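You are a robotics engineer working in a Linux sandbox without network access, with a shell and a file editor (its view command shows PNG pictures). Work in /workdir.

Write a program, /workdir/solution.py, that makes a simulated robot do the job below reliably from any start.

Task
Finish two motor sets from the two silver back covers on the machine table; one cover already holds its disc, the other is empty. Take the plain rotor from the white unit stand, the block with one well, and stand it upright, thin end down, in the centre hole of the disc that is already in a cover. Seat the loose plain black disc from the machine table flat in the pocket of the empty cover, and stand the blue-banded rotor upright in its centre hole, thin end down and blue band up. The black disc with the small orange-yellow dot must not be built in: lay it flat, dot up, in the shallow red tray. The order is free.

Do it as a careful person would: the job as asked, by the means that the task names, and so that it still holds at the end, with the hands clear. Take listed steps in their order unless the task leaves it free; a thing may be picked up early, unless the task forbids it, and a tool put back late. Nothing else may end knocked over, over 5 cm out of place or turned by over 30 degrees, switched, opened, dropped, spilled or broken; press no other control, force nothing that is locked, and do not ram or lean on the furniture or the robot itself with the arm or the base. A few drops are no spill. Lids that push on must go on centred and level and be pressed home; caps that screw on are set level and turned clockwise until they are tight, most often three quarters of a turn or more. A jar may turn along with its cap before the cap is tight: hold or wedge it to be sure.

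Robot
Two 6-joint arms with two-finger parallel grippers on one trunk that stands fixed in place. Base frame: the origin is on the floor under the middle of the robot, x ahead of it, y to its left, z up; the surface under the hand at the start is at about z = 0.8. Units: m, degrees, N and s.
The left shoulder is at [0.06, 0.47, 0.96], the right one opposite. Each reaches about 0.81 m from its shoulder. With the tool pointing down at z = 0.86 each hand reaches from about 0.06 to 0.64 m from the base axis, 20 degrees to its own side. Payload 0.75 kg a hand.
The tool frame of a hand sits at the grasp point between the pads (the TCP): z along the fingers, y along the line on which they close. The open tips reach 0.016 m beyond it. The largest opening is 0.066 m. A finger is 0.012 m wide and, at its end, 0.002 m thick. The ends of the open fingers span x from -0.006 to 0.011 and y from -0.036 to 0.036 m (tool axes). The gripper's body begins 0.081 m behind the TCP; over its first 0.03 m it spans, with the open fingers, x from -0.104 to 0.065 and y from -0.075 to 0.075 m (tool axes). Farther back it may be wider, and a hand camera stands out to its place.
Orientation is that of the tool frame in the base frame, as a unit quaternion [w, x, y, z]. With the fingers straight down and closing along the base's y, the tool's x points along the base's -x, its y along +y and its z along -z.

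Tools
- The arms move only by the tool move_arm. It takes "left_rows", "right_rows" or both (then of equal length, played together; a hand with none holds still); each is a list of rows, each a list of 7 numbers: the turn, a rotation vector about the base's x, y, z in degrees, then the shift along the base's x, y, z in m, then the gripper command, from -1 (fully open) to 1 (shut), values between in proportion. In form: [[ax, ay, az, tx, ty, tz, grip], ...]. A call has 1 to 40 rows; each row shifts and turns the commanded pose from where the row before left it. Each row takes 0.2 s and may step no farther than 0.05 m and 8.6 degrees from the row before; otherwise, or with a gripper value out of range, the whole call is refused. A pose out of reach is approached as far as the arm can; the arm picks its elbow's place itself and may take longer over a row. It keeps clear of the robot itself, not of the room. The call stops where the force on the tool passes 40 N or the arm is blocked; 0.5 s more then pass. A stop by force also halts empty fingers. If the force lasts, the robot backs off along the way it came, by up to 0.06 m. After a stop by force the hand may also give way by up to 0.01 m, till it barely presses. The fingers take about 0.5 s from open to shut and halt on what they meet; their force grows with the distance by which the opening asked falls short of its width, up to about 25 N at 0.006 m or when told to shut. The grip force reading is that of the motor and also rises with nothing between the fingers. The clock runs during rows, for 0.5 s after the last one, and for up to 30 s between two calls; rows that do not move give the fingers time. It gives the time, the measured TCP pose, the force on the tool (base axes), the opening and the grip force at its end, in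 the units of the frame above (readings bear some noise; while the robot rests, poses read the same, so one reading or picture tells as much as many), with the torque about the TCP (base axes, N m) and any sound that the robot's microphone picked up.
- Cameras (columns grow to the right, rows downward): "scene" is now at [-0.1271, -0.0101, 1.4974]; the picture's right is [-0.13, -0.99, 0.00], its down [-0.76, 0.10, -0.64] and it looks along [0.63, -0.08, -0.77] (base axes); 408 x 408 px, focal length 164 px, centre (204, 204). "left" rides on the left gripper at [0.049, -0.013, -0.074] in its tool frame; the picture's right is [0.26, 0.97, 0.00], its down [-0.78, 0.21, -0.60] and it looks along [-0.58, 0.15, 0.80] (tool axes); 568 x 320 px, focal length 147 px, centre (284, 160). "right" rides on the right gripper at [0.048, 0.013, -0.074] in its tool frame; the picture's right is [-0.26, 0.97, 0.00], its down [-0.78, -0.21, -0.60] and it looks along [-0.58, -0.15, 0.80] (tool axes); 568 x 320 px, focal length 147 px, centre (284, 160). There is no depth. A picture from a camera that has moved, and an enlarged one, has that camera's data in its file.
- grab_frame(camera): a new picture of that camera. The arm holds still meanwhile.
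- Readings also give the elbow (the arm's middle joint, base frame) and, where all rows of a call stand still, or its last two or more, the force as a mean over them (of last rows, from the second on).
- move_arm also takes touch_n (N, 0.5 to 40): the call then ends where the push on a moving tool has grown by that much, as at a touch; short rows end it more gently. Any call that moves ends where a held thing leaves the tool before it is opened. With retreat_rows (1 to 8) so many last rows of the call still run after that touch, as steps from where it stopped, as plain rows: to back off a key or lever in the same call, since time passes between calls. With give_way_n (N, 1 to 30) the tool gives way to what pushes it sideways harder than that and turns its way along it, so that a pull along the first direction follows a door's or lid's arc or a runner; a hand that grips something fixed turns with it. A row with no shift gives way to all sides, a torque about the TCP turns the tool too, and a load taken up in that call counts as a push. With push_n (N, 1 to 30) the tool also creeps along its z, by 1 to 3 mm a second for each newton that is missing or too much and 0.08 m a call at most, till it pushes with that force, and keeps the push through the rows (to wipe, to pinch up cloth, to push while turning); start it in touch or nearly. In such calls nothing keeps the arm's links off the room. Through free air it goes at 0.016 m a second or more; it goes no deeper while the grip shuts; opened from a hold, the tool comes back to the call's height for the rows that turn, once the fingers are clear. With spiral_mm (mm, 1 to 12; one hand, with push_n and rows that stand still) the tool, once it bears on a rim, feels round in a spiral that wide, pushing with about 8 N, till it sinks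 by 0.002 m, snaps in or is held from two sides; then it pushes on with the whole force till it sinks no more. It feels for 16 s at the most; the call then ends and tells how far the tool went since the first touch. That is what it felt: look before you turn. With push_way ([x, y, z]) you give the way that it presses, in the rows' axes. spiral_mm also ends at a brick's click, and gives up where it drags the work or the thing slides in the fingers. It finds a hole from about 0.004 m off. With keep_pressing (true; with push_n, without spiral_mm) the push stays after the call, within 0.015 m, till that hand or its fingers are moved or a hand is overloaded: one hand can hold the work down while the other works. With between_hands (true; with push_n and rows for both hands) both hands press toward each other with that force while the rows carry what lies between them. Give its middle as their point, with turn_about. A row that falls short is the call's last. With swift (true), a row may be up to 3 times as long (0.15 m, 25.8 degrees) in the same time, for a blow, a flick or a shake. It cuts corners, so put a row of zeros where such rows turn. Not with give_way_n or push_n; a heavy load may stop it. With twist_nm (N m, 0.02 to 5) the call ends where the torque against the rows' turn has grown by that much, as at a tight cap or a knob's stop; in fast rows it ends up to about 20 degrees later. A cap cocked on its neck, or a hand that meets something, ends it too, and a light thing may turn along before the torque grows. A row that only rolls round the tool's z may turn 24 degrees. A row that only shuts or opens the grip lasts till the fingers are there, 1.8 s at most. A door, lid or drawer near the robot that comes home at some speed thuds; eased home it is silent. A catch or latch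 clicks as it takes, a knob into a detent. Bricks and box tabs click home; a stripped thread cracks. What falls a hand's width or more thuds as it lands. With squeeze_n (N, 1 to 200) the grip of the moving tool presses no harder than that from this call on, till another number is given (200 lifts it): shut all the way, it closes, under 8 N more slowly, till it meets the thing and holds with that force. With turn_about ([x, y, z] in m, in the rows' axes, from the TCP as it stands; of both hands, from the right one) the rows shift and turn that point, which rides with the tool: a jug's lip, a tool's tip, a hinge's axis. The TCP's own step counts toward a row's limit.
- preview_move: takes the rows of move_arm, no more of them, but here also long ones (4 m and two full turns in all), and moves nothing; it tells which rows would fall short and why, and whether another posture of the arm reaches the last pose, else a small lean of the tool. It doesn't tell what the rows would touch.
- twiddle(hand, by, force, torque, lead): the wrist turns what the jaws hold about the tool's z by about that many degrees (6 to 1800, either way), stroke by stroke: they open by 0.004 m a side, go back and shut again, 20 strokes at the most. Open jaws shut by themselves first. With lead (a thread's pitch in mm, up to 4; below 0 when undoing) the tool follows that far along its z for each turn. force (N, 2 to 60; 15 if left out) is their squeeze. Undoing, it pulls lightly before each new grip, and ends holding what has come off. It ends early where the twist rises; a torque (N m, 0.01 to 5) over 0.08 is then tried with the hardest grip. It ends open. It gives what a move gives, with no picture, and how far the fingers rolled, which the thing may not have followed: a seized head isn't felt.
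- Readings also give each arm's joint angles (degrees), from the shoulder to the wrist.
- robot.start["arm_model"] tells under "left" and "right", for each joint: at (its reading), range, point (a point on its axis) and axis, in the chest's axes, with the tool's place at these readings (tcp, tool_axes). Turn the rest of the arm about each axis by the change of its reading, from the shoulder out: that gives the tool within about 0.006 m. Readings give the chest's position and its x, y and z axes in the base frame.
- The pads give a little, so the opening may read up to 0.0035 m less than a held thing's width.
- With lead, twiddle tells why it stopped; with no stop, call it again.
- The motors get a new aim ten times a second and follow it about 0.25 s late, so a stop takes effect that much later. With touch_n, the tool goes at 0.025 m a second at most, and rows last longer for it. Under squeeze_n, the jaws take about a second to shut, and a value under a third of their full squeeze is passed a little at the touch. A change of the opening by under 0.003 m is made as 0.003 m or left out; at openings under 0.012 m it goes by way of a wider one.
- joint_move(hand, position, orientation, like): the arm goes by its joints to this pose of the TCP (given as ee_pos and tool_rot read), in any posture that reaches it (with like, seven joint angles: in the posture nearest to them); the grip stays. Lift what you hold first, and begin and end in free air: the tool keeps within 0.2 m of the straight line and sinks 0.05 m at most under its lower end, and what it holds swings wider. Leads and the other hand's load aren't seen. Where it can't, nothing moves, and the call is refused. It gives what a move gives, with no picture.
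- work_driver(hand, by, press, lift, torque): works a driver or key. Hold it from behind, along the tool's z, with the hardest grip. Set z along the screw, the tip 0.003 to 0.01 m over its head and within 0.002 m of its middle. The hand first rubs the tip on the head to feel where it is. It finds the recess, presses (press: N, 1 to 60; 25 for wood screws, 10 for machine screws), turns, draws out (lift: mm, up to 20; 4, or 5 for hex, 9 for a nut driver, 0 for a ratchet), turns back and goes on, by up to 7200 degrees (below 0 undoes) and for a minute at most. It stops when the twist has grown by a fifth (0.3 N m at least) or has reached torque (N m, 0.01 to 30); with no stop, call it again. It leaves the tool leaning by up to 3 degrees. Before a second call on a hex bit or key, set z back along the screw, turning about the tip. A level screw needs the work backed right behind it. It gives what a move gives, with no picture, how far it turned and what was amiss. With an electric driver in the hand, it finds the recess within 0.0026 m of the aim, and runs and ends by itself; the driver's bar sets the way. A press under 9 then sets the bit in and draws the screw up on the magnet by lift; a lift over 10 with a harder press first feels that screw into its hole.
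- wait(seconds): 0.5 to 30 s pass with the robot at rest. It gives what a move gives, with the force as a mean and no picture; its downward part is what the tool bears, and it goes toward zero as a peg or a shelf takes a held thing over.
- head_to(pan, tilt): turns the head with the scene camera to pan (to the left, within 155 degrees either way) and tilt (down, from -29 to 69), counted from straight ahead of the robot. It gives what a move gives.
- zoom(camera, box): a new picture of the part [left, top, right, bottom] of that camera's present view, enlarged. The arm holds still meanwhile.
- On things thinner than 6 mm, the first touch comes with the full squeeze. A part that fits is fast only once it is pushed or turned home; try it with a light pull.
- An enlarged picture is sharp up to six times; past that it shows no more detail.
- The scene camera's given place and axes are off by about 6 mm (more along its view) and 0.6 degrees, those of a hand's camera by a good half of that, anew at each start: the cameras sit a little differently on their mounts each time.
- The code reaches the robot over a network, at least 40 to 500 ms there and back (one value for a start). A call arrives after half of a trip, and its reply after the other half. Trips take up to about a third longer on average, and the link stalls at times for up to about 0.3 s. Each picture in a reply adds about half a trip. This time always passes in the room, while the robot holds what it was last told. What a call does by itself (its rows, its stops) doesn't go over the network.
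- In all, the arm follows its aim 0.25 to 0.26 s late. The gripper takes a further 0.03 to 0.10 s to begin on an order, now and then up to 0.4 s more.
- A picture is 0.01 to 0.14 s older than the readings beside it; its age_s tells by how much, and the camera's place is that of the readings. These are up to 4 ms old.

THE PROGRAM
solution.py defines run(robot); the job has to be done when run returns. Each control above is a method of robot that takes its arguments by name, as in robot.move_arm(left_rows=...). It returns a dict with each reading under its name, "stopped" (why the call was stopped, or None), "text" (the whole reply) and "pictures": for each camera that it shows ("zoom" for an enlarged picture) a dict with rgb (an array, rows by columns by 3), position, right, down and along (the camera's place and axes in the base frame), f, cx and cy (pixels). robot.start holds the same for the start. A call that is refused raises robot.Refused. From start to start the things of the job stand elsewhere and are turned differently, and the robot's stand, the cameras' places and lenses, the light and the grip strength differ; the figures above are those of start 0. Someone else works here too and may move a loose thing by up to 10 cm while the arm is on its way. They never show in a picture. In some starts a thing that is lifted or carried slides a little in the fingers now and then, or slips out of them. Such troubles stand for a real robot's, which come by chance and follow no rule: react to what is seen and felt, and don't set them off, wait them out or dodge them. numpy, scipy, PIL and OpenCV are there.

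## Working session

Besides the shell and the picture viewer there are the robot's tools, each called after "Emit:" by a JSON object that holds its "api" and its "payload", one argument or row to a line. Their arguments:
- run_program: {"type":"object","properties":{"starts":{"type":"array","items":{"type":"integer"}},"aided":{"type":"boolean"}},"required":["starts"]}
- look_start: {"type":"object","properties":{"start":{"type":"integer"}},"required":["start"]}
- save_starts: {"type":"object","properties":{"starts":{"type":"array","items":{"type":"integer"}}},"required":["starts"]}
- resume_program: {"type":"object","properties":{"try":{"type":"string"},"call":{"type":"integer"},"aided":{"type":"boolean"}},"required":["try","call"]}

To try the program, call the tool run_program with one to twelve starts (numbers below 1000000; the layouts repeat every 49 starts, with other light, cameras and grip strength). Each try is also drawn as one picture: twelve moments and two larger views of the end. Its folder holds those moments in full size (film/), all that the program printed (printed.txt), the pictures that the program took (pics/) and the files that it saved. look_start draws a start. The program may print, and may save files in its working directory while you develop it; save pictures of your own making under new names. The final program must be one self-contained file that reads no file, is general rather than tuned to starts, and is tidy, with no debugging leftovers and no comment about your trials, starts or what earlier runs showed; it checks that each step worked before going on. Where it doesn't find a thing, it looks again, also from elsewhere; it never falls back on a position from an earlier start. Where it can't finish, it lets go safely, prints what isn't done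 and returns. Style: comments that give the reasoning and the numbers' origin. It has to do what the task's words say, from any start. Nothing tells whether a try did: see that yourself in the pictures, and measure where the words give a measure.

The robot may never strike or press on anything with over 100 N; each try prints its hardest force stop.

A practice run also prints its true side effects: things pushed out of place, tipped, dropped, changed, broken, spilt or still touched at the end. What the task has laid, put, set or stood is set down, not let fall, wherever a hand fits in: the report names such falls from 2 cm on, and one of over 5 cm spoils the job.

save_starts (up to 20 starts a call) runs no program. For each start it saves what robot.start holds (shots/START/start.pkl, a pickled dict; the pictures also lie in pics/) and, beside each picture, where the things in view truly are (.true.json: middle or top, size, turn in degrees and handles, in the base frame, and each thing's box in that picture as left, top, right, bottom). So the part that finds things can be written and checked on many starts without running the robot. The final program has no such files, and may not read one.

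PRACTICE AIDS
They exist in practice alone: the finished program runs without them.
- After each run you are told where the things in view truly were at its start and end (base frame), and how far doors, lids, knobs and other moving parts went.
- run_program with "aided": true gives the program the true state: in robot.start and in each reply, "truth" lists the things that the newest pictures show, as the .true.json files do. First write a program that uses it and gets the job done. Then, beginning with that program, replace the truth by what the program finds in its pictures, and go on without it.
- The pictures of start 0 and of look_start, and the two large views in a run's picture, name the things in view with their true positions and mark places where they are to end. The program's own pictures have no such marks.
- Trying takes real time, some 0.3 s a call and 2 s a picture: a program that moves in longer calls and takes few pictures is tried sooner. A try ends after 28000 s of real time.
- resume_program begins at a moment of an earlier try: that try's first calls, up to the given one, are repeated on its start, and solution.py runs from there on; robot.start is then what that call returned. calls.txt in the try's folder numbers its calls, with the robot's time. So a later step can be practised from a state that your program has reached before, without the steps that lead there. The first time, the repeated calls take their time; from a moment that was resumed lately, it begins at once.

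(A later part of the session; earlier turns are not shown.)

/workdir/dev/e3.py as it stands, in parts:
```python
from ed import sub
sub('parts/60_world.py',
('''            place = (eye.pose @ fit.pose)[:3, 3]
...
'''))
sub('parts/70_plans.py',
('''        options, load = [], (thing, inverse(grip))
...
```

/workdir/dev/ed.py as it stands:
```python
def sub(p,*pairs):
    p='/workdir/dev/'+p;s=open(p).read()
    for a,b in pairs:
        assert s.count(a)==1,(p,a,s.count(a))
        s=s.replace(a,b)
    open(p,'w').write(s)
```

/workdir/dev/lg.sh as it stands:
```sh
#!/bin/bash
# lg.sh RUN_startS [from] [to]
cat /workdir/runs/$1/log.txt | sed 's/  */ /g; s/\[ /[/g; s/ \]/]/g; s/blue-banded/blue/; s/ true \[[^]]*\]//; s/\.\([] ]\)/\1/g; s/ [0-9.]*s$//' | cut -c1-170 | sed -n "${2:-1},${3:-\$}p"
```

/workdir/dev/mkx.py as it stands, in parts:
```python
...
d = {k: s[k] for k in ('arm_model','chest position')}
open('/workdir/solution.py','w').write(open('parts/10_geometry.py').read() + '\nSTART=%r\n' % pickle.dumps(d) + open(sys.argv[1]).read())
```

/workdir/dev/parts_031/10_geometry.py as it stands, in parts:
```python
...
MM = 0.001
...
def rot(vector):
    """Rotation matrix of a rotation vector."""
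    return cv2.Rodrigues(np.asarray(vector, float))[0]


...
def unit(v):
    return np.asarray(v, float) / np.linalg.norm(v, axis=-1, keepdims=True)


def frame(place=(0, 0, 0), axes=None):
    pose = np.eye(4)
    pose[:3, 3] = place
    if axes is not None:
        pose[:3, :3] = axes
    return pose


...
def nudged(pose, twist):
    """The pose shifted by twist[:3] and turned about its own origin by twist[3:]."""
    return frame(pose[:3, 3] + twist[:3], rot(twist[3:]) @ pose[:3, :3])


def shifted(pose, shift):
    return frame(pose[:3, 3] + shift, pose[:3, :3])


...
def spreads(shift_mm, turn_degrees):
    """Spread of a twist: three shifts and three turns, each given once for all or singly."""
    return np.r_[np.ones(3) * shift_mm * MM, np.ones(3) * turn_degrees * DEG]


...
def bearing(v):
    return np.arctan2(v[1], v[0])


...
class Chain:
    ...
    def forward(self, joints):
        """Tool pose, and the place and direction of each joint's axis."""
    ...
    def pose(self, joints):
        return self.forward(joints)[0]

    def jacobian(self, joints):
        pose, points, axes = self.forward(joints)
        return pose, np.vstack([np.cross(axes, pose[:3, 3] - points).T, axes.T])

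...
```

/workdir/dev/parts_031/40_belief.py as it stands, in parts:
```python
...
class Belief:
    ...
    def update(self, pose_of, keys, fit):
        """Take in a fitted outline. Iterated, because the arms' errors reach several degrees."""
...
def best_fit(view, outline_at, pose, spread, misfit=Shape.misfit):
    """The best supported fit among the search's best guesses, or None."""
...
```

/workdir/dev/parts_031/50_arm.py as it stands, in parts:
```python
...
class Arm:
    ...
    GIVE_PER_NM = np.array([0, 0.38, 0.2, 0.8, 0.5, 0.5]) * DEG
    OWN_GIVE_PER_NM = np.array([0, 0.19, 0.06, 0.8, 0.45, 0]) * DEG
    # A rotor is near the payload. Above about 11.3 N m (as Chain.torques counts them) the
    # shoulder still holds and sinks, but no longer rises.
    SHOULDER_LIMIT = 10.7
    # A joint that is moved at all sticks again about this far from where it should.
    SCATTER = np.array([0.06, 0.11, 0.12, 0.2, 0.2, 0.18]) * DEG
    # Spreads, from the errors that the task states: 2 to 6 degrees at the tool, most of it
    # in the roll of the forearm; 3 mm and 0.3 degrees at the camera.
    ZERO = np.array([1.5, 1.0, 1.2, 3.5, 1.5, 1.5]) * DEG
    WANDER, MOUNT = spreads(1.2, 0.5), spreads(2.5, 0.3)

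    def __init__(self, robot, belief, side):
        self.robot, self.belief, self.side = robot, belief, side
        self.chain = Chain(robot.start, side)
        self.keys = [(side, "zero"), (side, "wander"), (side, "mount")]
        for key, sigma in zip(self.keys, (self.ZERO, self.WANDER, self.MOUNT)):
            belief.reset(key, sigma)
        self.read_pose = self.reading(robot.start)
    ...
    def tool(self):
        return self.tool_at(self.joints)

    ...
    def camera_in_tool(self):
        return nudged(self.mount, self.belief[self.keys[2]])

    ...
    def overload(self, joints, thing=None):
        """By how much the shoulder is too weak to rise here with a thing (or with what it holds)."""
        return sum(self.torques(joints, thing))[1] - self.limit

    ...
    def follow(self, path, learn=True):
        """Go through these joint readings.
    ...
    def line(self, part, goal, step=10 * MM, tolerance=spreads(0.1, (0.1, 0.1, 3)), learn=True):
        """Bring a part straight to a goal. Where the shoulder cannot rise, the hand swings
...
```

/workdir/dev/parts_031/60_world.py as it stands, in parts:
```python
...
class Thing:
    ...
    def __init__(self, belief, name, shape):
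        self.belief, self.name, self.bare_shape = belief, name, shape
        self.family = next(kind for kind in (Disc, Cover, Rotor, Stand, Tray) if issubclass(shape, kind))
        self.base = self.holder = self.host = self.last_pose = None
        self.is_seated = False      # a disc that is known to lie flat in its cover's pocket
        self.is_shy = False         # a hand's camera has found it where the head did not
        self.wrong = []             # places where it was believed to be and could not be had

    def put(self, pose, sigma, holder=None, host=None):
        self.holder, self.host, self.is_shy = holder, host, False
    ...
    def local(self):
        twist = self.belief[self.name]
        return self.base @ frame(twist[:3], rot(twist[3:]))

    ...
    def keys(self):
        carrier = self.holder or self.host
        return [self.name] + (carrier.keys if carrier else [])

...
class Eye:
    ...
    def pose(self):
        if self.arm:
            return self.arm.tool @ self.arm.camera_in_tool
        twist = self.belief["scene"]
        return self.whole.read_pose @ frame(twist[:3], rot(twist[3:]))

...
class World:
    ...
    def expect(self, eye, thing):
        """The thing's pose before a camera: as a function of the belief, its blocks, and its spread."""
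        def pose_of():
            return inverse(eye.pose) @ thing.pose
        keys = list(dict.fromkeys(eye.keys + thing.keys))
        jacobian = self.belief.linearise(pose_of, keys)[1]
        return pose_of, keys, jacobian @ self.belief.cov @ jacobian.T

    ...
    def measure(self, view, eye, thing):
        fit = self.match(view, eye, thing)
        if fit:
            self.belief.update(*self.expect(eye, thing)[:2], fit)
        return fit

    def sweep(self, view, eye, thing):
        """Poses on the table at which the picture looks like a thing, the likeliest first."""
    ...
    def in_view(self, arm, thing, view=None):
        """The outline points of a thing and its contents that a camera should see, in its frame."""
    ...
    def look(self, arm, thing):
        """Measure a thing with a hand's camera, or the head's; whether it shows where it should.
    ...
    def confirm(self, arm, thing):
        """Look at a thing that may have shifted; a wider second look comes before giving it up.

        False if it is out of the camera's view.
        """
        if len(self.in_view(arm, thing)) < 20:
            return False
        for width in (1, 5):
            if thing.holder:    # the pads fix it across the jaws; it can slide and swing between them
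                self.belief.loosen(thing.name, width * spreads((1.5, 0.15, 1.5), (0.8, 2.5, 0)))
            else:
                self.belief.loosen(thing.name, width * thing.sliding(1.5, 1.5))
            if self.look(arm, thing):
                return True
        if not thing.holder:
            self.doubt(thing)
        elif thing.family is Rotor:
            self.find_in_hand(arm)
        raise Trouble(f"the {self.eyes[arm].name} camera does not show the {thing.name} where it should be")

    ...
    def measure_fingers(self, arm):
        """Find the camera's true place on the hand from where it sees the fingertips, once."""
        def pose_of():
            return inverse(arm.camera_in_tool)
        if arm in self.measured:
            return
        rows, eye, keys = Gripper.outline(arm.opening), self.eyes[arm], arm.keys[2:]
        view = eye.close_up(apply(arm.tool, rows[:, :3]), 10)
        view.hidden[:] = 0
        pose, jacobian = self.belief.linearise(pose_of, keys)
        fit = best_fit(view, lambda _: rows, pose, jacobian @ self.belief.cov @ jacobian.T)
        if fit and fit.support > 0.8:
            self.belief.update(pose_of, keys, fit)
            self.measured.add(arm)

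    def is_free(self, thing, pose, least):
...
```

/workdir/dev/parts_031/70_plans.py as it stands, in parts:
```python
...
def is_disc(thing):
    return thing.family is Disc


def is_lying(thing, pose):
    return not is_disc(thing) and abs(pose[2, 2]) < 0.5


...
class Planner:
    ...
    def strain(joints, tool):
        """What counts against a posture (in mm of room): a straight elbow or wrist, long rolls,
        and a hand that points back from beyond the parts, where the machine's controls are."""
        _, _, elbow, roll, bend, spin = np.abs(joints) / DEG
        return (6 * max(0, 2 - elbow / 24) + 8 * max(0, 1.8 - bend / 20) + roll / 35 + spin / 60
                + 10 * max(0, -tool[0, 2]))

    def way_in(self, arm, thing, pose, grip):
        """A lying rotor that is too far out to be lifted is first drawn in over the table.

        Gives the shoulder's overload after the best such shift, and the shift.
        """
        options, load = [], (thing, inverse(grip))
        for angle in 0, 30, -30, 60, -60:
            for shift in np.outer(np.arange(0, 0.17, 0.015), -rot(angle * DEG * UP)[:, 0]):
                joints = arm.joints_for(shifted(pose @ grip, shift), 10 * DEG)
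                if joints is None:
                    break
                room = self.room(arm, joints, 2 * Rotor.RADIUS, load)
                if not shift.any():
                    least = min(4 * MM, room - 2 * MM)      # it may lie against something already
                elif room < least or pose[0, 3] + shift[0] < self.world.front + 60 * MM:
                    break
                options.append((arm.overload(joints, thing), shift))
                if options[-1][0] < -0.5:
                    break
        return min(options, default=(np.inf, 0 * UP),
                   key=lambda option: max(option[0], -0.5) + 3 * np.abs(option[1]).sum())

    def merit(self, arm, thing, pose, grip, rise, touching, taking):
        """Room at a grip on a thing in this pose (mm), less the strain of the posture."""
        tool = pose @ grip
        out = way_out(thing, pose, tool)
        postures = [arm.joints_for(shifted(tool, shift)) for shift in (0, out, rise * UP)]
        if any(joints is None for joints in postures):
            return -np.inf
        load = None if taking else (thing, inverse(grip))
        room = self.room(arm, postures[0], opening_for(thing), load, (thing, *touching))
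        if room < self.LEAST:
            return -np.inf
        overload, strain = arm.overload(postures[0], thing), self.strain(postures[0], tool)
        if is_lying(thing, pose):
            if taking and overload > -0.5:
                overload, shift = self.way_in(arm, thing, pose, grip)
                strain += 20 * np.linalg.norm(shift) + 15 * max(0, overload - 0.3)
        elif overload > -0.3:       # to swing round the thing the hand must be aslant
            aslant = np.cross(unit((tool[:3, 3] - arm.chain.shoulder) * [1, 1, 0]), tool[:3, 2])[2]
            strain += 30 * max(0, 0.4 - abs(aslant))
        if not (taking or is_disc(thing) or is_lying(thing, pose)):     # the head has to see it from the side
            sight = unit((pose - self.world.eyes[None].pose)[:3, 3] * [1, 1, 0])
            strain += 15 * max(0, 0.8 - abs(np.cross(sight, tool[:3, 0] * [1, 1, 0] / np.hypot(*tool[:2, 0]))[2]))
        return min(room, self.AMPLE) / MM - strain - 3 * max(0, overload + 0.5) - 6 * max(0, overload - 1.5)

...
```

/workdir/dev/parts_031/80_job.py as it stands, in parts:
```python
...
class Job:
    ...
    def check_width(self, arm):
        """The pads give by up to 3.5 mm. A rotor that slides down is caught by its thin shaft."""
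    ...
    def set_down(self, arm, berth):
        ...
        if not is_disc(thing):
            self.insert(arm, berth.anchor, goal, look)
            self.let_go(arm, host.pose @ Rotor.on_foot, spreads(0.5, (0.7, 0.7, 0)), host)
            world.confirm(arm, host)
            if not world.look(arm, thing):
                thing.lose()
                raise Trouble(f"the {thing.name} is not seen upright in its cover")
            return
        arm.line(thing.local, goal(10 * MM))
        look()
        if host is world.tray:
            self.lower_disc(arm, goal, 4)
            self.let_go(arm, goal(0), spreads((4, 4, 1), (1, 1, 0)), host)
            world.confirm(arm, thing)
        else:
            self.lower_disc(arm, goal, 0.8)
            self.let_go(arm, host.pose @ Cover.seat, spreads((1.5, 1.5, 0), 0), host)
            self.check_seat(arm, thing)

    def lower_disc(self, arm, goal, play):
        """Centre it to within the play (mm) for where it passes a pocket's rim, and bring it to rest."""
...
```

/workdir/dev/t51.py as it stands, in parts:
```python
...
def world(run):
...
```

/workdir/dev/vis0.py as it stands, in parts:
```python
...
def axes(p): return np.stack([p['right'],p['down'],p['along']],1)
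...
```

View /workdir/runs/032_start36/film.png

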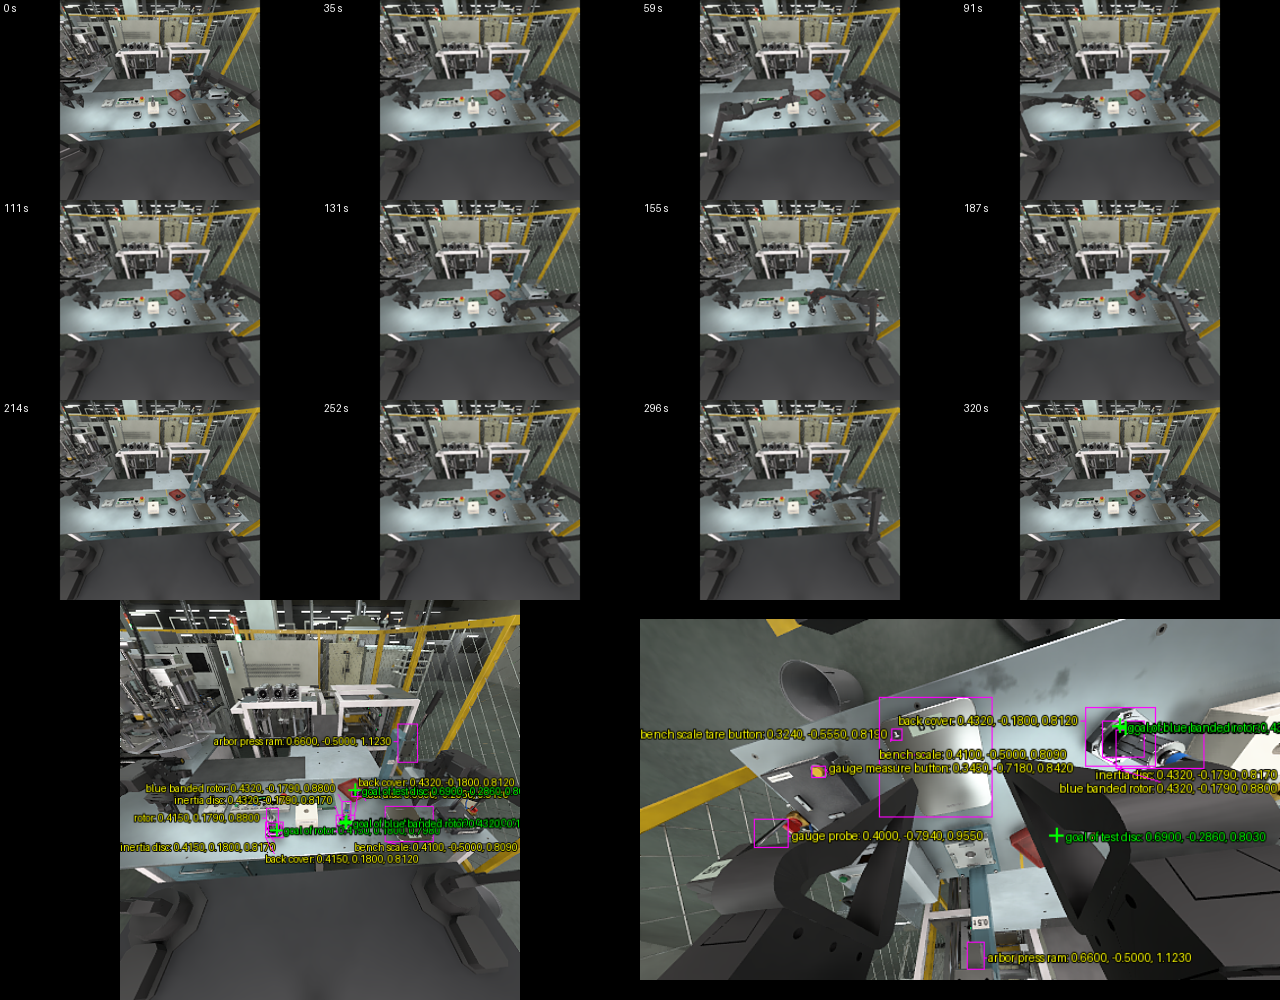

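```bash
cd /workdir/dev; for r in 38; do ./lg.sh 032_start$r | grep -B8 -A6 "does not show" | cut -c1-150; echo; done; for r in 33 36 37 52; do ./lg.sh 032_start$r | grep -B3 "does not show" | cut -c1-150; echo; done
```

```text
 176.2 c103 relieved q [77.2 49.2 63.3 -42.2 86.4 114.4] over -1.7 limit 10.7
 185.6 c104 travel right to [721.7 -259.4 866.6] miss [-0.8 0.5 0.6 -0.1 0.4 0.1] q [24.8 58.5 42.4 -37.2 50.8 55] zero [0.6 0.1 -0.1 -0.3 -1.6 2.3]
 185.6 c105 v055 right dotted disc HELD ok f580 sup 0.98 n 90 sur 0.3 err [6.1 6 2.3] tilt 0.4/0
 185.6 c106 v056 right tray ok f187 sup 0.96 n 26 sur 1.6 err [6.8 5.1 0.1] tilt 0.0/0
 185.6 c106 v057 right dotted disc HELD ok f187 sup 0.78 n 70 sur 1.2 err [5.5 6.4 0.1] tilt 0.7/0
 188.3 c107 line miss [-0.5 0.6 -3.5 0.1 0.5] F [-2 -1 -4] over -0.3
 188.3 c108 v058 right dotted disc HELD FAIL f581 sup 0.47 n 43 sur 0.4 err [5.3 6.1 0.4] tilt 0.5/0
 188.3 c109 v059 right dotted disc HELD FAIL f261 sup 0.50 n 44 sur 3.2 err [5.3 6.1 0.4] tilt 0.5/0
 188.3 c109 PRINT the right camera does not show the dotted disc where it should be
 191.8 c110 line miss [0.2 -0.8 -0.4 -0 -0.2] F [13 7 -4] over -0.3
 191.8 c110 SET dotted disc
 191.8 c111 v060 right dotted disc HELD ok f258 sup 0.75 n 68 sur 0.2 err [5.4 6.4 0.2] tilt 0.4/0
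 191.8 c111 relieved q [24.7 59.1 43.8 -38.9 49.2 57.7] over -0.3 limit 10.7
 193.7 c112 travel right to [720.8 -260.5 866.4] miss [0 -0.5 5 0.3 -0.2 -0.1] q [24.7 57.5 43.4 -37.9 50.3 55.7] zero [0.6 0.1 -0.1 -0.3 -1.6 2.3]
 193.7 c113 v061 right dotted disc HELD ok f580 sup 0.96 n 88 sur 0.8 err [5.1 5.9 0.6] tilt 0.1/0
 193.7 c114 v062 right tray ok f203 sup 0.96 n 27 sur 0.6 err [6.7 5.1 0.1] tilt 0.0/0
 193.7 c114 v063 right dotted disc HELD ok f203 sup 0.79 n 71 sur 1.1 err [5 5.9 -0.8] tilt 0.1/0
 196.5 c115 line miss [0.8 -0.5 -1 -0.1 0] F [-7 -4 -2] over -0.2
 196.5 c116 v064 right dotted disc HELD FAIL f581 sup 0.20 n 18 sur 3.4 err [5.5 6.1 -0.1] tilt 0.1/0
 196.5 c117 v065 right dotted disc HELD FAIL f261 sup 0.30 n 27 sur 1.9 err [5.5 6.1 -0.1] tilt 0.1/0
 196.5 c117 PRINT the right camera does not show the dotted disc where it should be
 199.8 c118 line miss [-0.9 0.4 -0.7 0.2 0.1] F [2 0 -4] over -0.3
 199.8 c118 SET dotted disc
 199.8 c119 v066 right dotted disc HELD ok f258 sup 0.76 n 69 sur 0.1 err [5.3 5.6 0.3] tilt 0.4/0
 199.8 c119 relieved q [24.7 58.9 43.8 -38.8 49.2 57.5] over -0.3 limit 10.7
 201.7 c120 travel right to [720.9 -260.5 866.5] miss [-0.7 0.2 1.3 -0.2 -0 0.2] q [24.8 57.4 44.4 -38.7 49.4 56.4] zero [0.6 0.1 -0.1 -0.3 -1.6 2.3]
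 201.7 c121 v067 right dotted disc HELD ok f580 sup 0.96 n 88 sur 0.6 err [5.5 5.6 0] tilt 0.5/0

 160.9 c87 line miss [-0.9 -2 -0.6 -0.3 0.2] F [-6 -8 -2] over -3.6
 160.9 c88 v043 right dotted disc FAIL f198 None err [12.7 82.6 -0.1] tilt 0.1/0
 160.9 c89 v044 right dotted disc FAIL f181 None err [12.7 82.6 -0.1] tilt 0.1/0
 160.9 c89 PRINT the right camera does not show the dotted disc where it should be

 230.0 c133 line miss [-0 -2.3 -1.2 -0 -0.1] F [-1 0 -3] over -3.1
 230.0 c134 v074 right blue rotor FAIL f239 sup 0.08 n 14 sur 1.7 err [93.3 -5.5 -0.1] tilt 90.0/90
 230.0 c135 v075 right blue rotor FAIL f175 sup 0.21 n 35 sur 3.0 err [93.3 -5.5 -0.1] tilt 90.0/90
 230.0 c135 PRINT the right camera does not show the blue rotor where it should be

 148.3 c86 line miss [-1.1 0.6 -2.3 -0.4 0.3] F [-2 -1 -2] over -2.8
 148.3 c87 v046 right dotted disc FAIL f209 None err [-42.7 45.1 -0.1] tilt 0.1/0
 148.3 c88 v047 right dotted disc FAIL f191 None err [-42.7 45.1 -0.1] tilt 0.1/0
 148.3 c88 PRINT the right camera does not show the dotted disc where it should be

 122.0 c67 line miss [-0.1 -0.5 0.5 -0.1 -0] F [0 -1 -2] over -5.3
 122.0 c68 v028 right plain disc FAIL f201 None err [4.2 2.8 0.5] tilt 0.0/0
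 122.0 c69 v029 right plain disc FAIL f185 sup 0.12 n 13 sur 2.0 err [4.2 2.8 0.5] tilt 0.0/0
 122.0 c69 PRINT the right camera does not show the plain disc where it should be
```

```bash
cd /workdir/runs; python3 -c "
import cv2,numpy as np
ims=[cv2.imread(f) for f in ('032_start38/v055.png','032_start38/v058.png','032_start38/v064.png','032_start52/v027.png','032_start52/v028.png','032_start52/v029.png')]
cv2.imwrite('/tmp/a.png',np.vstack([np.hstack(ims[:3]),np.hstack(ims[3:])]))"; cd ../dev; ./lg.sh 032_start38 | sed -n '/201.7 c121/,/STOCK/p' | cut -c1-150 | head -30; ./lg.sh 032_start52 | sed -n 72,84p | cut -c1-150
```

```text
 201.7 c121 v067 right dotted disc HELD ok f580 sup 0.96 n 88 sur 0.6 err [5.5 5.6 0] tilt 0.5/0
 201.7 c122 v068 right tray ok f201 sup 1.00 n 28 sur 0.6 err [6.6 4.9 0.1] tilt 0.0/0
 201.7 c122 v069 right dotted disc HELD ok f201 sup 0.80 n 72 sur 1.1 err [5.4 5.6 -0.4] tilt 0.4/0
 204.4 c123 line miss [-0.3 1.4 1 -0.2 -0.1] F [-5 -2 -3] over -0.3
 204.4 c124 v070 right dotted disc HELD ok f580 sup 0.57 n 52 sur 0.3 err [5.2 5.8 0] tilt 0.7/0
 204.4 c125 v071 right tray ok f162 sup 1.00 n 32 sur 1.2 err [4.7 5.4 0.1] tilt 0.1/0
 204.4 c125 v072 right dotted disc HELD FAIL f162 sup 0.46 n 41 sur 1.0 err [5.5 5.8 0.3] tilt 0.9/0
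 206.5 c126 edge miss [0.4 -0.8 3.4 0.3 -0.4] F [5 2 -2]
 208.0 c127 edge miss [-1 -0 -2.1 0.2 -0.2] F [1 0 -4]
 209.4 c128 edge miss [0.2 0 0.4 -0.1 -0.5] F [-13 -7 -3]
 210.8 c129 dip miss [-0.1 -1.5 1.6 -0.5 -0] F [5 4 -2]
 212.2 c130 jaws 66 -> 65.9
 215.5 c131 line miss [-0.5 -0.8 -1.4 -0.4 0.2] F [-10 -4 -2] over -1.3
 215.5 c132 v073 right dotted disc ok f319 sup 0.91 n 95 sur 0.7 err [5 6.8 0.4] tilt 0.4/0
 224.5 c133 travel right to [330 -440 1040] miss [0.4 1.6 1.1 0.1 0.3 -0.1] q [5.9 -16.2 110.7 0.5 87.3 4.2] zero [0.6 0.1 -0.1 -0.3 -1.5 2.4]
 224.5 c133 fingers right True [-1.8 -2 2.3 -0.1 -0.2 0]
 224.5 c133 fingers left True [-4.1 -1.3 1.1 0 -0 -0.1]
 224.5 c142 v074 scene stand ok f1185 sup 0.92 n 88 sur 1.0 err [3.4 6 0.1] tilt 0.2/0
 224.5 c142 v075 scene tray ok f1185 sup 0.76 n 59 sur 1.0 err [5.7 5.3 0.1] tilt 0.1/0
 224.5 c142 v076 scene filled cover ok f1185 sup 0.83 n 49 sur 0.8 err [1.5 5.5 -0] tilt 0.2/0
 224.5 c142 v077 scene empty cover ok f1185 sup 0.83 n 60 sur 0.6 err [4.4 6 -0.1] tilt 0.1/0
 224.5 c142 v078 scene dotted disc ok f1185 sup 0.80 n 83 sur 0.9 err [4.3 8 0.5] tilt 0.1/0
 224.5 c142 v079 scene blue rotor ok f1185 sup 0.72 n 126 sur 0.2 err [4.2 4.8 0] tilt 89.9/90
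 224.5 c142 v080 scene plain rotor ok f1185 sup 0.80 n 86 sur 1.6 err [1.7 5.6 0.2] tilt 0.5/0
 224.5 c142 STOCK done [1, 1, 1, 0]
 110.9 c60 TAKE plain disc right lean 5
 112.4 c61 jaws 66 -> 66.0
 118.0 c62 travel right to [309.7 -186 883.5] miss [-0.5 -0.7 0.1 0.1 0 -0] q [48.7 9.5 113.5 -0.2 52 3] zero [0 0 0 0 0 0]
 118.0 c63 fingers right False [0 0 0 0 0 0]
 118.0 c64 v025 right plain disc ok f203 sup 1.00 n 104 sur 1.6 err [5.8 3.2 0.5] tilt 0.1/0
 118.0 c65 v026 right empty cover ok f659 sup 0.79 n 114 sur 2.0 err [4.5 3.9 -0.1] tilt 0.1/0
 118.0 c66 v027 right blue rotor ok f431 sup 0.66 n 127 sur 2.7 err [3.6 3.7 -0] tilt 90.0/90
 122.0 c67 line miss [-0.1 -0.5 0.5 -0.1 -0] F [0 -1 -2] over -5.3
 122.0 c68 v028 right plain disc FAIL f201 None err [4.2 2.8 0.5] tilt 0.0/0
 122.0 c69 v029 right plain disc FAIL f185 sup 0.12 n 13 sur 2.0 err [4.2 2.8 0.5] tilt 0.0/0
 122.0 c69 PRINT the right camera does not show the plain disc where it should be
 126.2 c70 line miss [-1.2 -0.1 -0.6 0.1 0.2] F [0 0 0] over -5.6
 131.9 c71 travel right to [330 -440 1040] miss [0.5 2.3 -0.6 0.1 -0.1 0.1] q [4.8 -15.2 111.3 4.1 85 8.6] zero [1.9 -1 -0.2 -4 0.1 -2]
```

View /tmp/a.png

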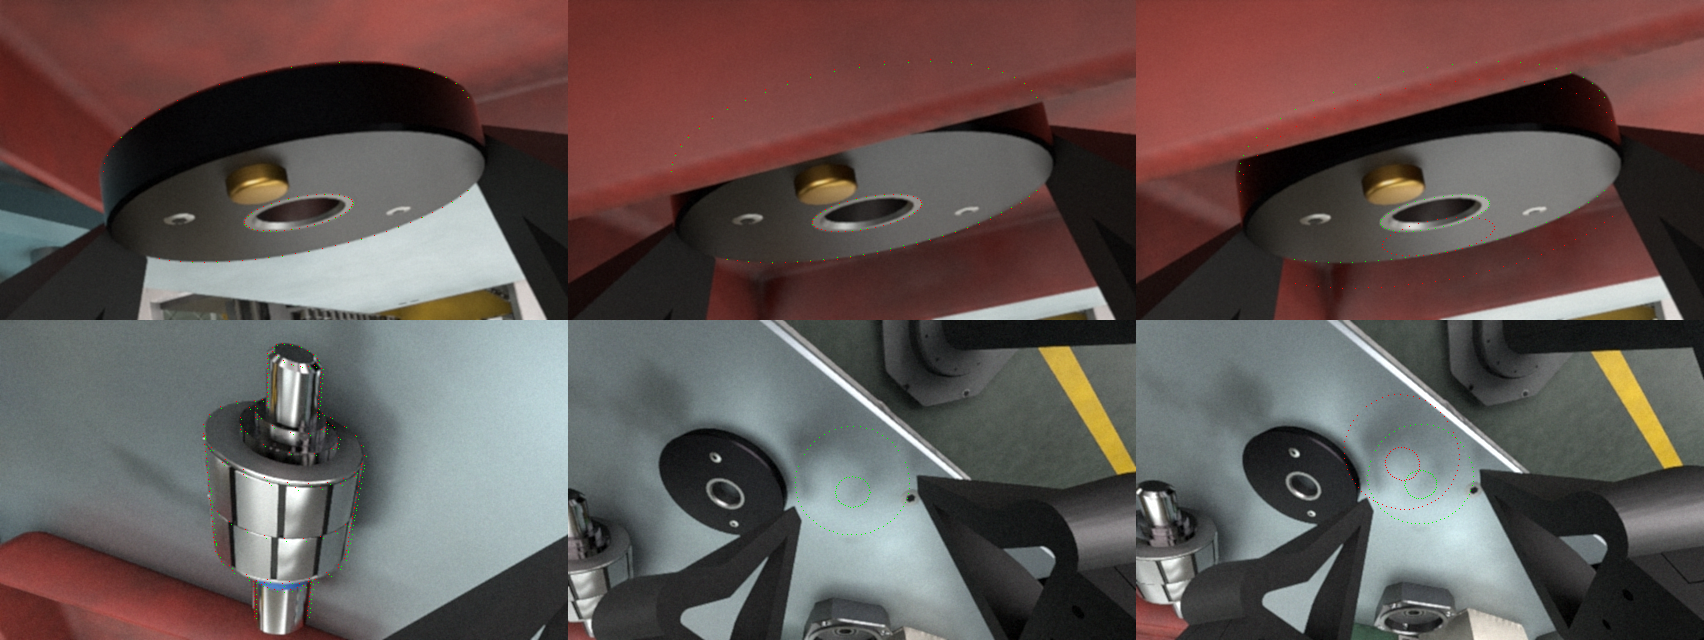

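```bash
cd /workdir/dev; python3 - <<'E'
from ed import sub
sub('parts/10_geometry.py',
('''def shifted(pose, shift):''','''def corrected(pose, twist):
    """The same for a twist in the pose's own axes."""
    return pose @ nudged(np.eye(4), twist)


def shifted(pose, shift):'''))
sub('parts/50_arm.py',
('''    # in the roll of the forearm; 3 mm and 0.3 degrees at the camera.''','''    # in the roll of the forearm; 3 mm (more along its view) and 0.3 degrees at the camera.'''),
('''spreads(1.2, 0.5), spreads(2.5, 0.3)''','''spreads(1.2, 0.5), spreads((3, 3, 5), 0.3)'''),
('''        return nudged(self.mount, self.belief[self.keys[2]])''','''        return corrected(self.mount, self.belief[self.keys[2]])'''))
sub('parts/60_world.py',
('''        twist = self.belief[self.name]
        return self.base @ frame(twist[:3], rot(twist[3:]))''','''        return corrected(self.base, self.belief[self.name])'''),
('''        twist = self.belief["scene"]
        return self.whole.read_pose @ frame(twist[:3], rot(twist[3:]))''','''        return corrected(self.whole.read_pose, self.belief["scene"])'''),
('''        self.wrong = []             # places where it was believed to be and could not be had
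''','''        self.wrong = []             # places where it was believed to be and could not be had
        self.surprise = 0.0         # how far from the belief it was last seen, in standard deviations
'''),
('''            self.belief.update(*self.expect(eye, thing)[:2], fit)
        return fit
''','''            self.belief.update(*self.expect(eye, thing)[:2], fit)
            thing.surprise = fit.surprise
        return fit
'''),
('''        """Look at a thing that may have shifted; a wider second look comes before giving it up.

        False if it is out of the camera's view.
        """
        if len(self.in_view(arm, thing)) < 20:
            return False
        for width in (1, 5):''','''        """Look at a thing that may have shifted. False if it is out of the camera's view.

        A wider second look comes before giving it up. So it does if a held thing has moved at all
        clearly: it has then mostly moved much farther than the first fit dared to follow.
        """
        if len(self.in_view(arm, thing)) < 20:
            return False
        shows = False
        for width in (1, 5):'''),
('''            if self.look(arm, thing):
                return True
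        if not thing.holder:''','''            shows = self.look(arm, thing) or shows
            if shows and (width > 1 or not thing.holder or thing.surprise < 1.5):
                return True
        if not thing.holder:'''),
('''        fit = best_fit(view, lambda _: rows, pose, jacobian @ self.belief.cov @ jacobian.T)
        if fit and fit.support > 0.8:
            self.belief.update(pose_of, keys, fit)
            self.measured.add(arm)
''','''        for width in (1, 2):
            fit = best_fit(view, lambda _: rows, pose, width ** 2 * jacobian @ self.belief.cov @ jacobian.T)
            if fit and fit.support > 0.8:
                self.belief.update(pose_of, keys, fit)
                self.measured.add(arm)
                return
'''))
sub('parts/70_plans.py',
('''        """What counts against a posture (in mm of room): a straight elbow or wrist, long rolls,
        and a hand that points back from beyond the parts, where the machine's controls are."""''',
'''        """What counts against a posture (in mm of room): a straight wrist, a straight elbow (its
        friction then reads as a force that stops the arm), long rolls, and a hand that points
        back from beyond the parts, where the machine's controls are."""'''),
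('''(6 * max(0, 2 - elbow / 24)''','''(9 * max(0, 2 - elbow / 24)'''),
('''        overload, strain = arm.overload(postures[0], thing), self.strain(postures[0], tool)
''','''        overload, strain = arm.overload(postures[0], thing), max(self.strain(joints, tool) for joints in postures)
'''),
('''        if not (taking or is_disc(thing) or is_lying(thing, pose)):     # the head has to see it from the side
            sight = unit((pose - self.world.eyes[None].pose)[:3, 3] * [1, 1, 0])
            strain += 15 * max(0, 0.8 - abs(np.cross(sight, tool[:3, 0] * [1, 1, 0] / np.hypot(*tool[:2, 0]))[2]))
''','''        if not (taking or is_disc(thing) or is_lying(thing, pose)):
            strain += self.blindness(arm, postures[0], tool)
'''),
('''    def way_in(self, arm, thing, pose, grip):''','''    def blindness(self, arm, joints, tool):
        """The same for a rotor's insertion, which the head has to see from the side and past the forearm."""
        head, points = self.world.eyes[None].pose[:3, 3], arm.chain.forward(joints)[1]
        sight = unit(tool[:3, 3] - head)
        sideways = abs(np.sin(bearing(sight) - bearing(tool[:3, 0])))
        past = np.linalg.norm(np.cross(np.linspace(points[2], points[4], 7) - head, sight), axis=1).min()
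        return 15 * max(0, 0.8 - sideways) + 6 * max(0, 1 - past / 0.15)

    def way_in(self, arm, thing, pose, grip):'''))
sub('parts/80_job.py',
('''        arm.line(thing.local, goal(10 * MM))
        look()
        if host is world.tray:
            self.lower_disc(arm, goal, 4)''','''        arm.line(thing.local, goal(10 * MM))
        if host is world.tray:      # its wall may now hide half of the disc
            self.check_width(arm)
            world.confirm(arm, host)
            self.lower_disc(arm, goal, 4)'''),
('''        else:
            self.lower_disc(arm, goal, 0.8)''','''        else:
            look()
            self.lower_disc(arm, goal, 0.8)'''))
E
./build.sh; OMP_NUM_THREADS=1 python3 t51.py 032_start34 | sed -n 20,42p;  OMP_NUM_THREADS=1 python3 t51.py 032_start35 | sed -n 1,34p; cat t40.py | head -60
```

```text
   head  -75 merit  11.5 [  11.   11.  124.   60.   42. -110.] over -3.3 strain 3.5 room 65
   head  -60 merit   8.6 [  15.    8.  130.   69.   29. -103.] over -3.6 strain 6.4 room 65
lean 45 take 11.7
   head    0 merit  -0.9 [ 42.   7. 134. -86.  28. 118.] over -3.8 strain 7.5 room 57
   head   15 merit  -2.5 [ 46.  11. 128. -72.  41. 119.] over -3.5 strain 4.0 room 57
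   head   30 merit  -5.9 [ 49.  16. 120. -61.  53. 121.] over -3.0 strain 3.8 room 52
   head   45 merit  -1.2 [ 49.  21. 111. -52.  64. 125.] over -2.5 strain 3.6 room 43
   head   60 merit   3.4 [ 48.  27. 102. -44.  74. 129.] over -2.0 strain 3.4 room 40
   head   75 merit   7.1 [ 46.  32.  92. -38.  85. 134.] over -1.5 strain 3.3 room 20
   head   90 merit   8.8 [ 43.  37.  83. -31.  94. 141.] over -1.1 strain 3.2 room 15
   head  105 merit   7.5 [ 40.  41.  75. -25. 102. 148.] over -0.7 strain 5.0 room 15
   head  120 merit   6.2 [ 36.  45.  68. -17. 109. 157.] over -0.4 strain 6.7 room 19
   head -165 merit  -3.7 [  17.   42.   73.   23.  104. -150.] over -0.6 strain 10.0 room 57
   head -150 merit  -5.7 [  14.   38.   81.   29.   96. -142.] over -1.0 strain 9.3 room 57
   head -135 merit  -0.8 [  11.   33.   90.   36.   87. -136.] over -1.4 strain 8.3 room 57
   head -120 merit   4.1 [   9.   28.   99.   43.   77. -130.] over -1.9 strain 6.9 room 57
   head -105 merit   8.7 [   7.   23.  109.   50.   67. -126.] over -2.4 strain 5.4 room 57
   head  -90 merit  11.3 [   7.   17.  118.   58.   55. -122.] over -2.9 strain 3.7 room 57
   head  -75 merit  11.1 [   9.   13.  126.   69.   44. -119.] over -3.4 strain 3.9 room 57
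   head  -60 merit   8.9 [  13.    8.  133.   82.   31. -118.] over -3.7 strain 6.1 room 57
   head  -45 merit   3.0 [  19.    5.  137.  104.   18. -123.] over -3.9 strain 12.0 room 57
lean 50 take 11.4
   head    0 merit   0.3 [ 44.   8. 136. -99.  32. 132.] over -3.8 strain 6.5 room 49
lean 40 take 6.2
   head    0 merit  -1.1 [ 41.  17. 116. -61.  29.  91.] over -2.0 strain 6.0 room 65
   head   15 merit  -3.3 [ 44.  21. 109. -56.  42. 100.] over -1.7 strain 3.3 room 64
   head   30 merit  -3.1 [ 46.  25. 101. -50.  55. 107.] over -1.4 strain 3.2 room 54
   head   45 merit   1.1 [ 47.  30.  92. -44.  67. 113.] over -0.9 strain 3.2 room 48
   head   60 merit   4.9 [ 46.  36.  82. -39.  78. 120.] over -0.4 strain 3.1 room 44
   head   75 merit   6.7 [ 45.  42.  71. -34.  90. 127.] over 0.0 strain 3.1 room 27
   head   90 merit   4.2 [ 42.  48.  60. -29. 101. 134.] over 0.4 strain 3.1 room 23
   head -150 merit  -7.2 [  19.   47.   61.   29.  100. -134.] over 0.4 strain 8.6 room 65
   head -135 merit  -0.3 [  17.   41.   72.   34.   89. -126.] over -0.0 strain 7.6 room 65
   head -120 merit   5.7 [  15.   36.   83.   40.   77. -119.] over -0.5 strain 6.3 room 65
   head -105 merit  10.1 [  15.   30.   93.   45.   66. -113.] over -0.9 strain 4.8 room 65
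   head  -90 merit  11.8 [  15.   25.  102.   50.   54. -106.] over -1.4 strain 3.2 room 65
   head  -75 merit  11.7 [ 17.  20. 110.  56.  41. -99.] over -1.8 strain 3.3 room 65
   head  -60 merit   8.5 [ 21.  16. 116.  61.  28. -90.] over -2.1 strain 6.5 room 65
lean 45 take 7.1
   head    0 merit  -1.6 [ 43.  17. 119. -76.  30. 106.] over -2.1 strain 6.5 room 57
   head   15 merit  -4.0 [ 46.  21. 112. -65.  43. 109.] over -1.8 strain 3.7 room 57
   head   30 merit  -3.7 [ 48.  26. 103. -56.  56. 113.] over -1.4 strain 3.5 room 52
   head   45 merit   0.5 [ 48.  32.  92. -49.  69. 118.] over -0.9 strain 3.4 room 43
   head   60 merit   4.0 [ 48.  38.  81. -43.  81. 122.] over -0.4 strain 3.3 room 40
   head   75 merit   5.9 [ 46.  44.  69. -37.  93. 128.] over 0.1 strain 3.2 room 20
   head   90 merit   0.8 [ 43.  51.  56. -32. 105. 134.] over 0.6 strain 3.2 room 15
   head -150 merit -10.6 [  18.   50.   57.   33.  104. -133.] over 0.5 strain 9.3 room 57
   head -135 merit  -1.1 [  15.   44.   70.   38.   92. -127.] over 0.1 strain 8.2 room 57
   head -120 merit   5.1 [  14.   37.   82.   44.   80. -122.] over -0.4 strain 6.8 room 57
   head -105 merit   9.7 [  13.   31.   93.   50.   68. -117.] over -0.9 strain 5.2 room 57
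   head  -90 merit  11.5 [  13.   26.  103.   57.   55. -113.] over -1.4 strain 3.5 room 57
   head  -75 merit  11.3 [  15.   21.  112.   66.   42. -109.] over -1.8 strain 3.7 room 57
   head  -60 merit   8.0 [  19.   17.  119.   77.   28. -106.] over -2.2 strain 7.0 room 57
lean 50 take 7.0
   head    0 merit  -1.0 [ 44.  18. 121. -89.  32. 120.] over -2.2 strain 6.1 room 49
   head   15 merit  -4.2 [ 48.  22. 113. -73.  45. 118.] over -1.9 strain 4.1 room 49
   head   30 merit  -4.1 [ 50.  27. 104. -62.  58. 119.] over -1.4 strain 3.8 room 49
from t39 import *
def synth(seed):
    rng = np.random.default_rng(seed); st = pickle.load(open('../shots/0/start.pkl','rb')); J = Job(type('R', (), dict(start=st, Refused=Exception))); W = J.world
    off = np.array([rng.choice([0, .05]), rng.choice([-.05, 0, .05]), 0]); W.front = .263 + off[0]
    def put(th, c, yaw=None): th.put(frame(off + (c[0], c[1], 0), rot((rng.uniform(0, 6.3) if yaw is None else yaw) * UP)) @ th.family.resting, np.zeros(6))
    put(W.stand, (.477, .065), 0); put(W.tray, (rng.uniform(.61, .71), rng.uniform(-.29, -.22))); put(W.filled_cover, (.415, .23), 0)
    put(W.empty_cover, (rng.uniform(.43, .48), rng.uniform(-.14, -.055))); put(W.blue_rotor, (.442, -.253), 0)
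    W.built_in_disc.put(W.filled_cover.pose @ Cover.seat, np.zeros(6), host=W.filled_cover); W.plain_rotor.put(W.stand.pose @ Stand.seat, np.zeros(6))
    for th, ys in (W.plain_disc, (-.2, -.05)), (W.dotted_disc, (-.11, .17)):
        while True:
            put(th, (rng.uniform(.3, .39), rng.uniform(*ys)))
            if W.is_free(th, th.pose, .012): break
    return J, rng, off, put
if __name__ == '__main__':
  for s in range(int(sys.argv[1]), int(sys.argv[2]), 2):
    J, rng, off, put = synth(s); row = []; W = J.world
    for th in J.anchors:
        if len(sys.argv) > 3:
            if th.family is not Rotor: finish(J, th); continue
            while True:
                put(th, (rng.uniform(.3, .52), rng.uniform(-.33, .05) if th is W.blue_rotor else rng.uniform(-.1, .4)))
                if W.is_free(th, th.pose, .0): break
            row.append('%s yaw %.0f' % (th.place[:2], bearing(th.pose[:3, 2]) / DEG))
        row.append(describe(J, th)); finish(J, th)
    print(s, off[:2], ' | '.join(row), flush=True)
```

```bash
cd /workdir/dev; cat t39.py | head -40; (OMP_NUM_THREADS=1 timeout 500 python3 t40.py 0 24 > /tmp/s0.txt &  OMP_NUM_THREADS=1 timeout 500 python3 t40.py 1 24 > /tmp/s1.txt; wait); cat /tmp/s0.txt /tmp/s1.txt | cut -c1-260
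```

```text
# plans on the true layouts
from t25 import *
import json
def world_of(s):
    st = pickle.load(open(f'../shots/{s}/start.pkl','rb')); J = Job(type('R', (), dict(start=st, Refused=Exception))); W = J.world
    T = json.load(open(glob.glob(f'../shots/{s}/**/*scene*.true.json', recursive=True)[0])); T = T if isinstance(T, list) else T['things']
    by = lambda n: [t for t in T if t['name'] == n]
    blue = by('blue banded rotor'); covers = sorted(by('back cover'), key=lambda t: -t['centre'][1]); discs = sorted(by('inertia disc'), key=lambda t: -t['centre'][2])
    if not (blue and len(covers) == 2 and len(discs) == 2 and by('test disc') and by('red reject tray')): return None
    off = np.array([blue[0]['centre'][0] - .455, blue[0]['centre'][1] + .253, 0])
    def put(th, c, yaw=0): th.put(frame((c[0], c[1], 0), rot(yaw * DEG * UP)) @ th.family.resting, np.zeros(6))
    put(W.stand, off + (.477, .065, 0)); put(W.tray, by('red reject tray')[0]['top'], by('red reject tray')[0]['yaw'])
    put(W.filled_cover, covers[0]['centre'], covers[0]['yaw']); put(W.empty_cover, covers[1]['centre'], covers[1]['yaw'])
    put(W.plain_disc, discs[1]['centre']); put(W.dotted_disc, by('test disc')[0]['centre']); put(W.blue_rotor, off + (.442, -.253, 0))
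    W.built_in_disc.put(W.filled_cover.pose @ Cover.seat, np.zeros(6), host=W.filled_cover); W.plain_rotor.put(W.stand.pose @ Stand.seat, np.zeros(6))
    return J
def finish(J, th):
    W = J.world
    if th is W.plain_rotor: th.put(W.filled_cover.pose @ Rotor.on_foot, np.zeros(6), host=W.filled_cover)
    if th is W.plain_disc: th.put(W.empty_cover.pose @ Cover.seat, np.zeros(6), host=W.empty_cover); th.is_seated = True
    if th is W.dotted_disc: th.put(shifted(W.tray.pose, .013 * UP), np.zeros(6), host=W.tray)
def describe(J, th):
    P = J.planner; t = time.process_time(); berth = J.berth_of(th); plan = P.plan(th, berth)
    if not plan: return 'NONE %.0fs' % (time.process_time() - t)
    (arm, grip, stance), spare = plan
    tk = P.best_stance(arm, th, th.pose, grip)[0]; se, ch = P.best_choice(arm, th, grip, spare or berth); ov = lambda p: arm.overload(arm.joints_for(p @ grip), th)
    return '%s%d %.0f/%.0f' % (arm.side[0], np.arccos(-grip[2, 2]) / DEG + .5, tk, se) + (' ov %.1f/%.1f' % (ov(th.pose @ stance), ov((spare or berth).pose(ch))) if th.family is Rotor else '') + (' d%s' % (P.way_in(arm, th, th.pose, grip)[1][:2] * 1e3).round() if is_lying(th, th.pose) else '') + (' VIA %s %.0fs' % (spare.poses[0][:2, 2:].T.ravel(), time.process_time() - t) if spare else '')
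if __name__ == '__main__':
  for s in range(int(sys.argv[1]), 40, 2):
    J = world_of(s)
    if not J: continue
    row = []
    for th in J.anchors: row.append(describe(J, th)); finish(J, th)
    print(s, ' | '.join(row), flush=True)
0 [0.05 0.  ] l45 7/11 ov 1.2/-1.4 | r15 15/15 | r25 15/15 | r60 5/6 ov 1.2/1.0 d[-90.  -0.]
2 [ 0.05 -0.05] l50 3/11 ov 1.9/-1.0 | r5 15/15 | r25 13/15 | r60 8/9 ov 0.7/0.0 d[-60.  -0.]
4 [0.05 0.05] l45 9/11 ov 0.6/-1.8 | r15 15/15 | r35 3/13 | r65 4/6 ov 1.2/0.9 d[-105.   -0.]
6 [0. 0.] l45 9/11 ov 0.6/-2.5 | r15 14/15 | r25 15/15 | r60 9/9 ov 0.1/-0.0 d[-30.  -0.]
8 [ 0.05 -0.05] l50 3/11 ov 1.9/-1.0 | r5 15/15 | r35 12/13 | r60 8/9 ov 0.7/-0.0 d[-60.  -0.]
10 [0.05 0.05] l45 9/11 ov 0.6/-1.8 | r15 15/15 | r35 15/12 | r65 4/7 ov 1.2/0.5 d[-105.   -0.]
12 [ 0.05 -0.05] l50 3/11 ov 1.9/-1.0 | r15 14/15 | r35 12/2 | r60 8/10 ov 0.7/-0.7 d[-60.  -0.]
14 [0.   0.05] l45 12/11 ov -0.4/-2.9 | r15 15/15 | r25 15/15 | r60 8/7 ov 0.7/0.6 d[-60.  -0.]
16 [0.05 0.  ] l45 7/11 ov 1.2/-1.4 | r5 14/15 | r25 15/14 | r65 9/9 ov 1.0/-0.1 d[-75.  -0.]
18 [0.05 0.  ] l45 7/11 ov 1.2/-1.4 | r15 15/15 | r35 13/14 | r60 5/7 ov 1.2/0.8 d[-90.  -0.]
20 [ 0.05 -0.05] l50 3/11 ov 1.9/-1.0 | r15 14/15 | r25 12/15 | r60 8/10 ov 0.7/-0.8 d[-60.  -0.]
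22 [0.05 0.  ] l45 7/11 ov 1.2/-1.4 | r15 14/15 | r15 15/11 | r60 5/7 ov 1.2/0.8 d[-90.  -0.]
1 [0. 0.] l45 9/11 ov 0.6/-2.5 | r5 15/15 | r25 14/13 | r55 8/11 ov 0.3/-0.5 d[-45.  -0.]
3 [ 0.05 -0.05] l50 3/11 ov 1.9/-1.0 | r5 15/15 | r15 15/13 | r60 8/10 ov 0.7/-0.3 d[-60.  -0.]
5 [0.05 0.05] l45 9/11 ov 0.6/-1.8 | r15 14/15 | r35 12/-3 | r65 4/7 ov 1.2/0.4 d[-105.   -0.]
7 [0.05 0.  ] l45 7/11 ov 1.2/-1.4 | r15 14/15 | r45 -2/0 | r65 9/7 ov 1.0/0.5 d[-75.  -0.]
9 [0.   0.05] l45 12/11 ov -0.4/-2.9 | r15 13/15 | r15 15/15 | r60 8/6 ov 0.7/1.1 d[-60.  -0.]
11 [ 0.   -0.05] l50 7/11 ov 1.1/-2.0 | r5 15/15 | r15 15/15 | r60 9/11 ov -0.3/-0.7 d[-15.  -0.]
13 [0.05 0.05] l45 9/11 ov 0.6/-1.8 | r15 15/13 | r45 -5/-4 | r65 4/5 ov 1.2/1.5 d[-105.   -0.]
15 [0.05 0.05] l45 9/11 ov 0.6/-1.8 | r15 15/15 | l15 14/15 VIA [0.   0.   0.38 0.12] 2s | r65 4/7 ov 1.2/0.6 d[-105.   -0.]
17 [0.05 0.05] l45 9/11 ov 0.6/-1.8 | r15 14/15 | r25 15/14 | r65 4/7 ov 1.2/0.5 d[-105.   -0.]
19 [0.05 0.  ] l45 7/11 ov 1.2/-1.4 | r15 14/15 | r35 13/1 | r65 9/7 ov 1.0/0.3 d[-75.  -0.]
21 [0.   0.05] l45 12/11 ov -0.4/-2.9 | r15 15/15 | r25 15/15 | r60 8/6 ov 0.7/1.2 d[-60.  -0.]
23 [0.   0.05] l45 12/11 ov -0.4/-2.9 | r15 15/15 | r25 14/15 | r60 8/6 ov 0.7/1.0 d[-60.  -0.]
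```

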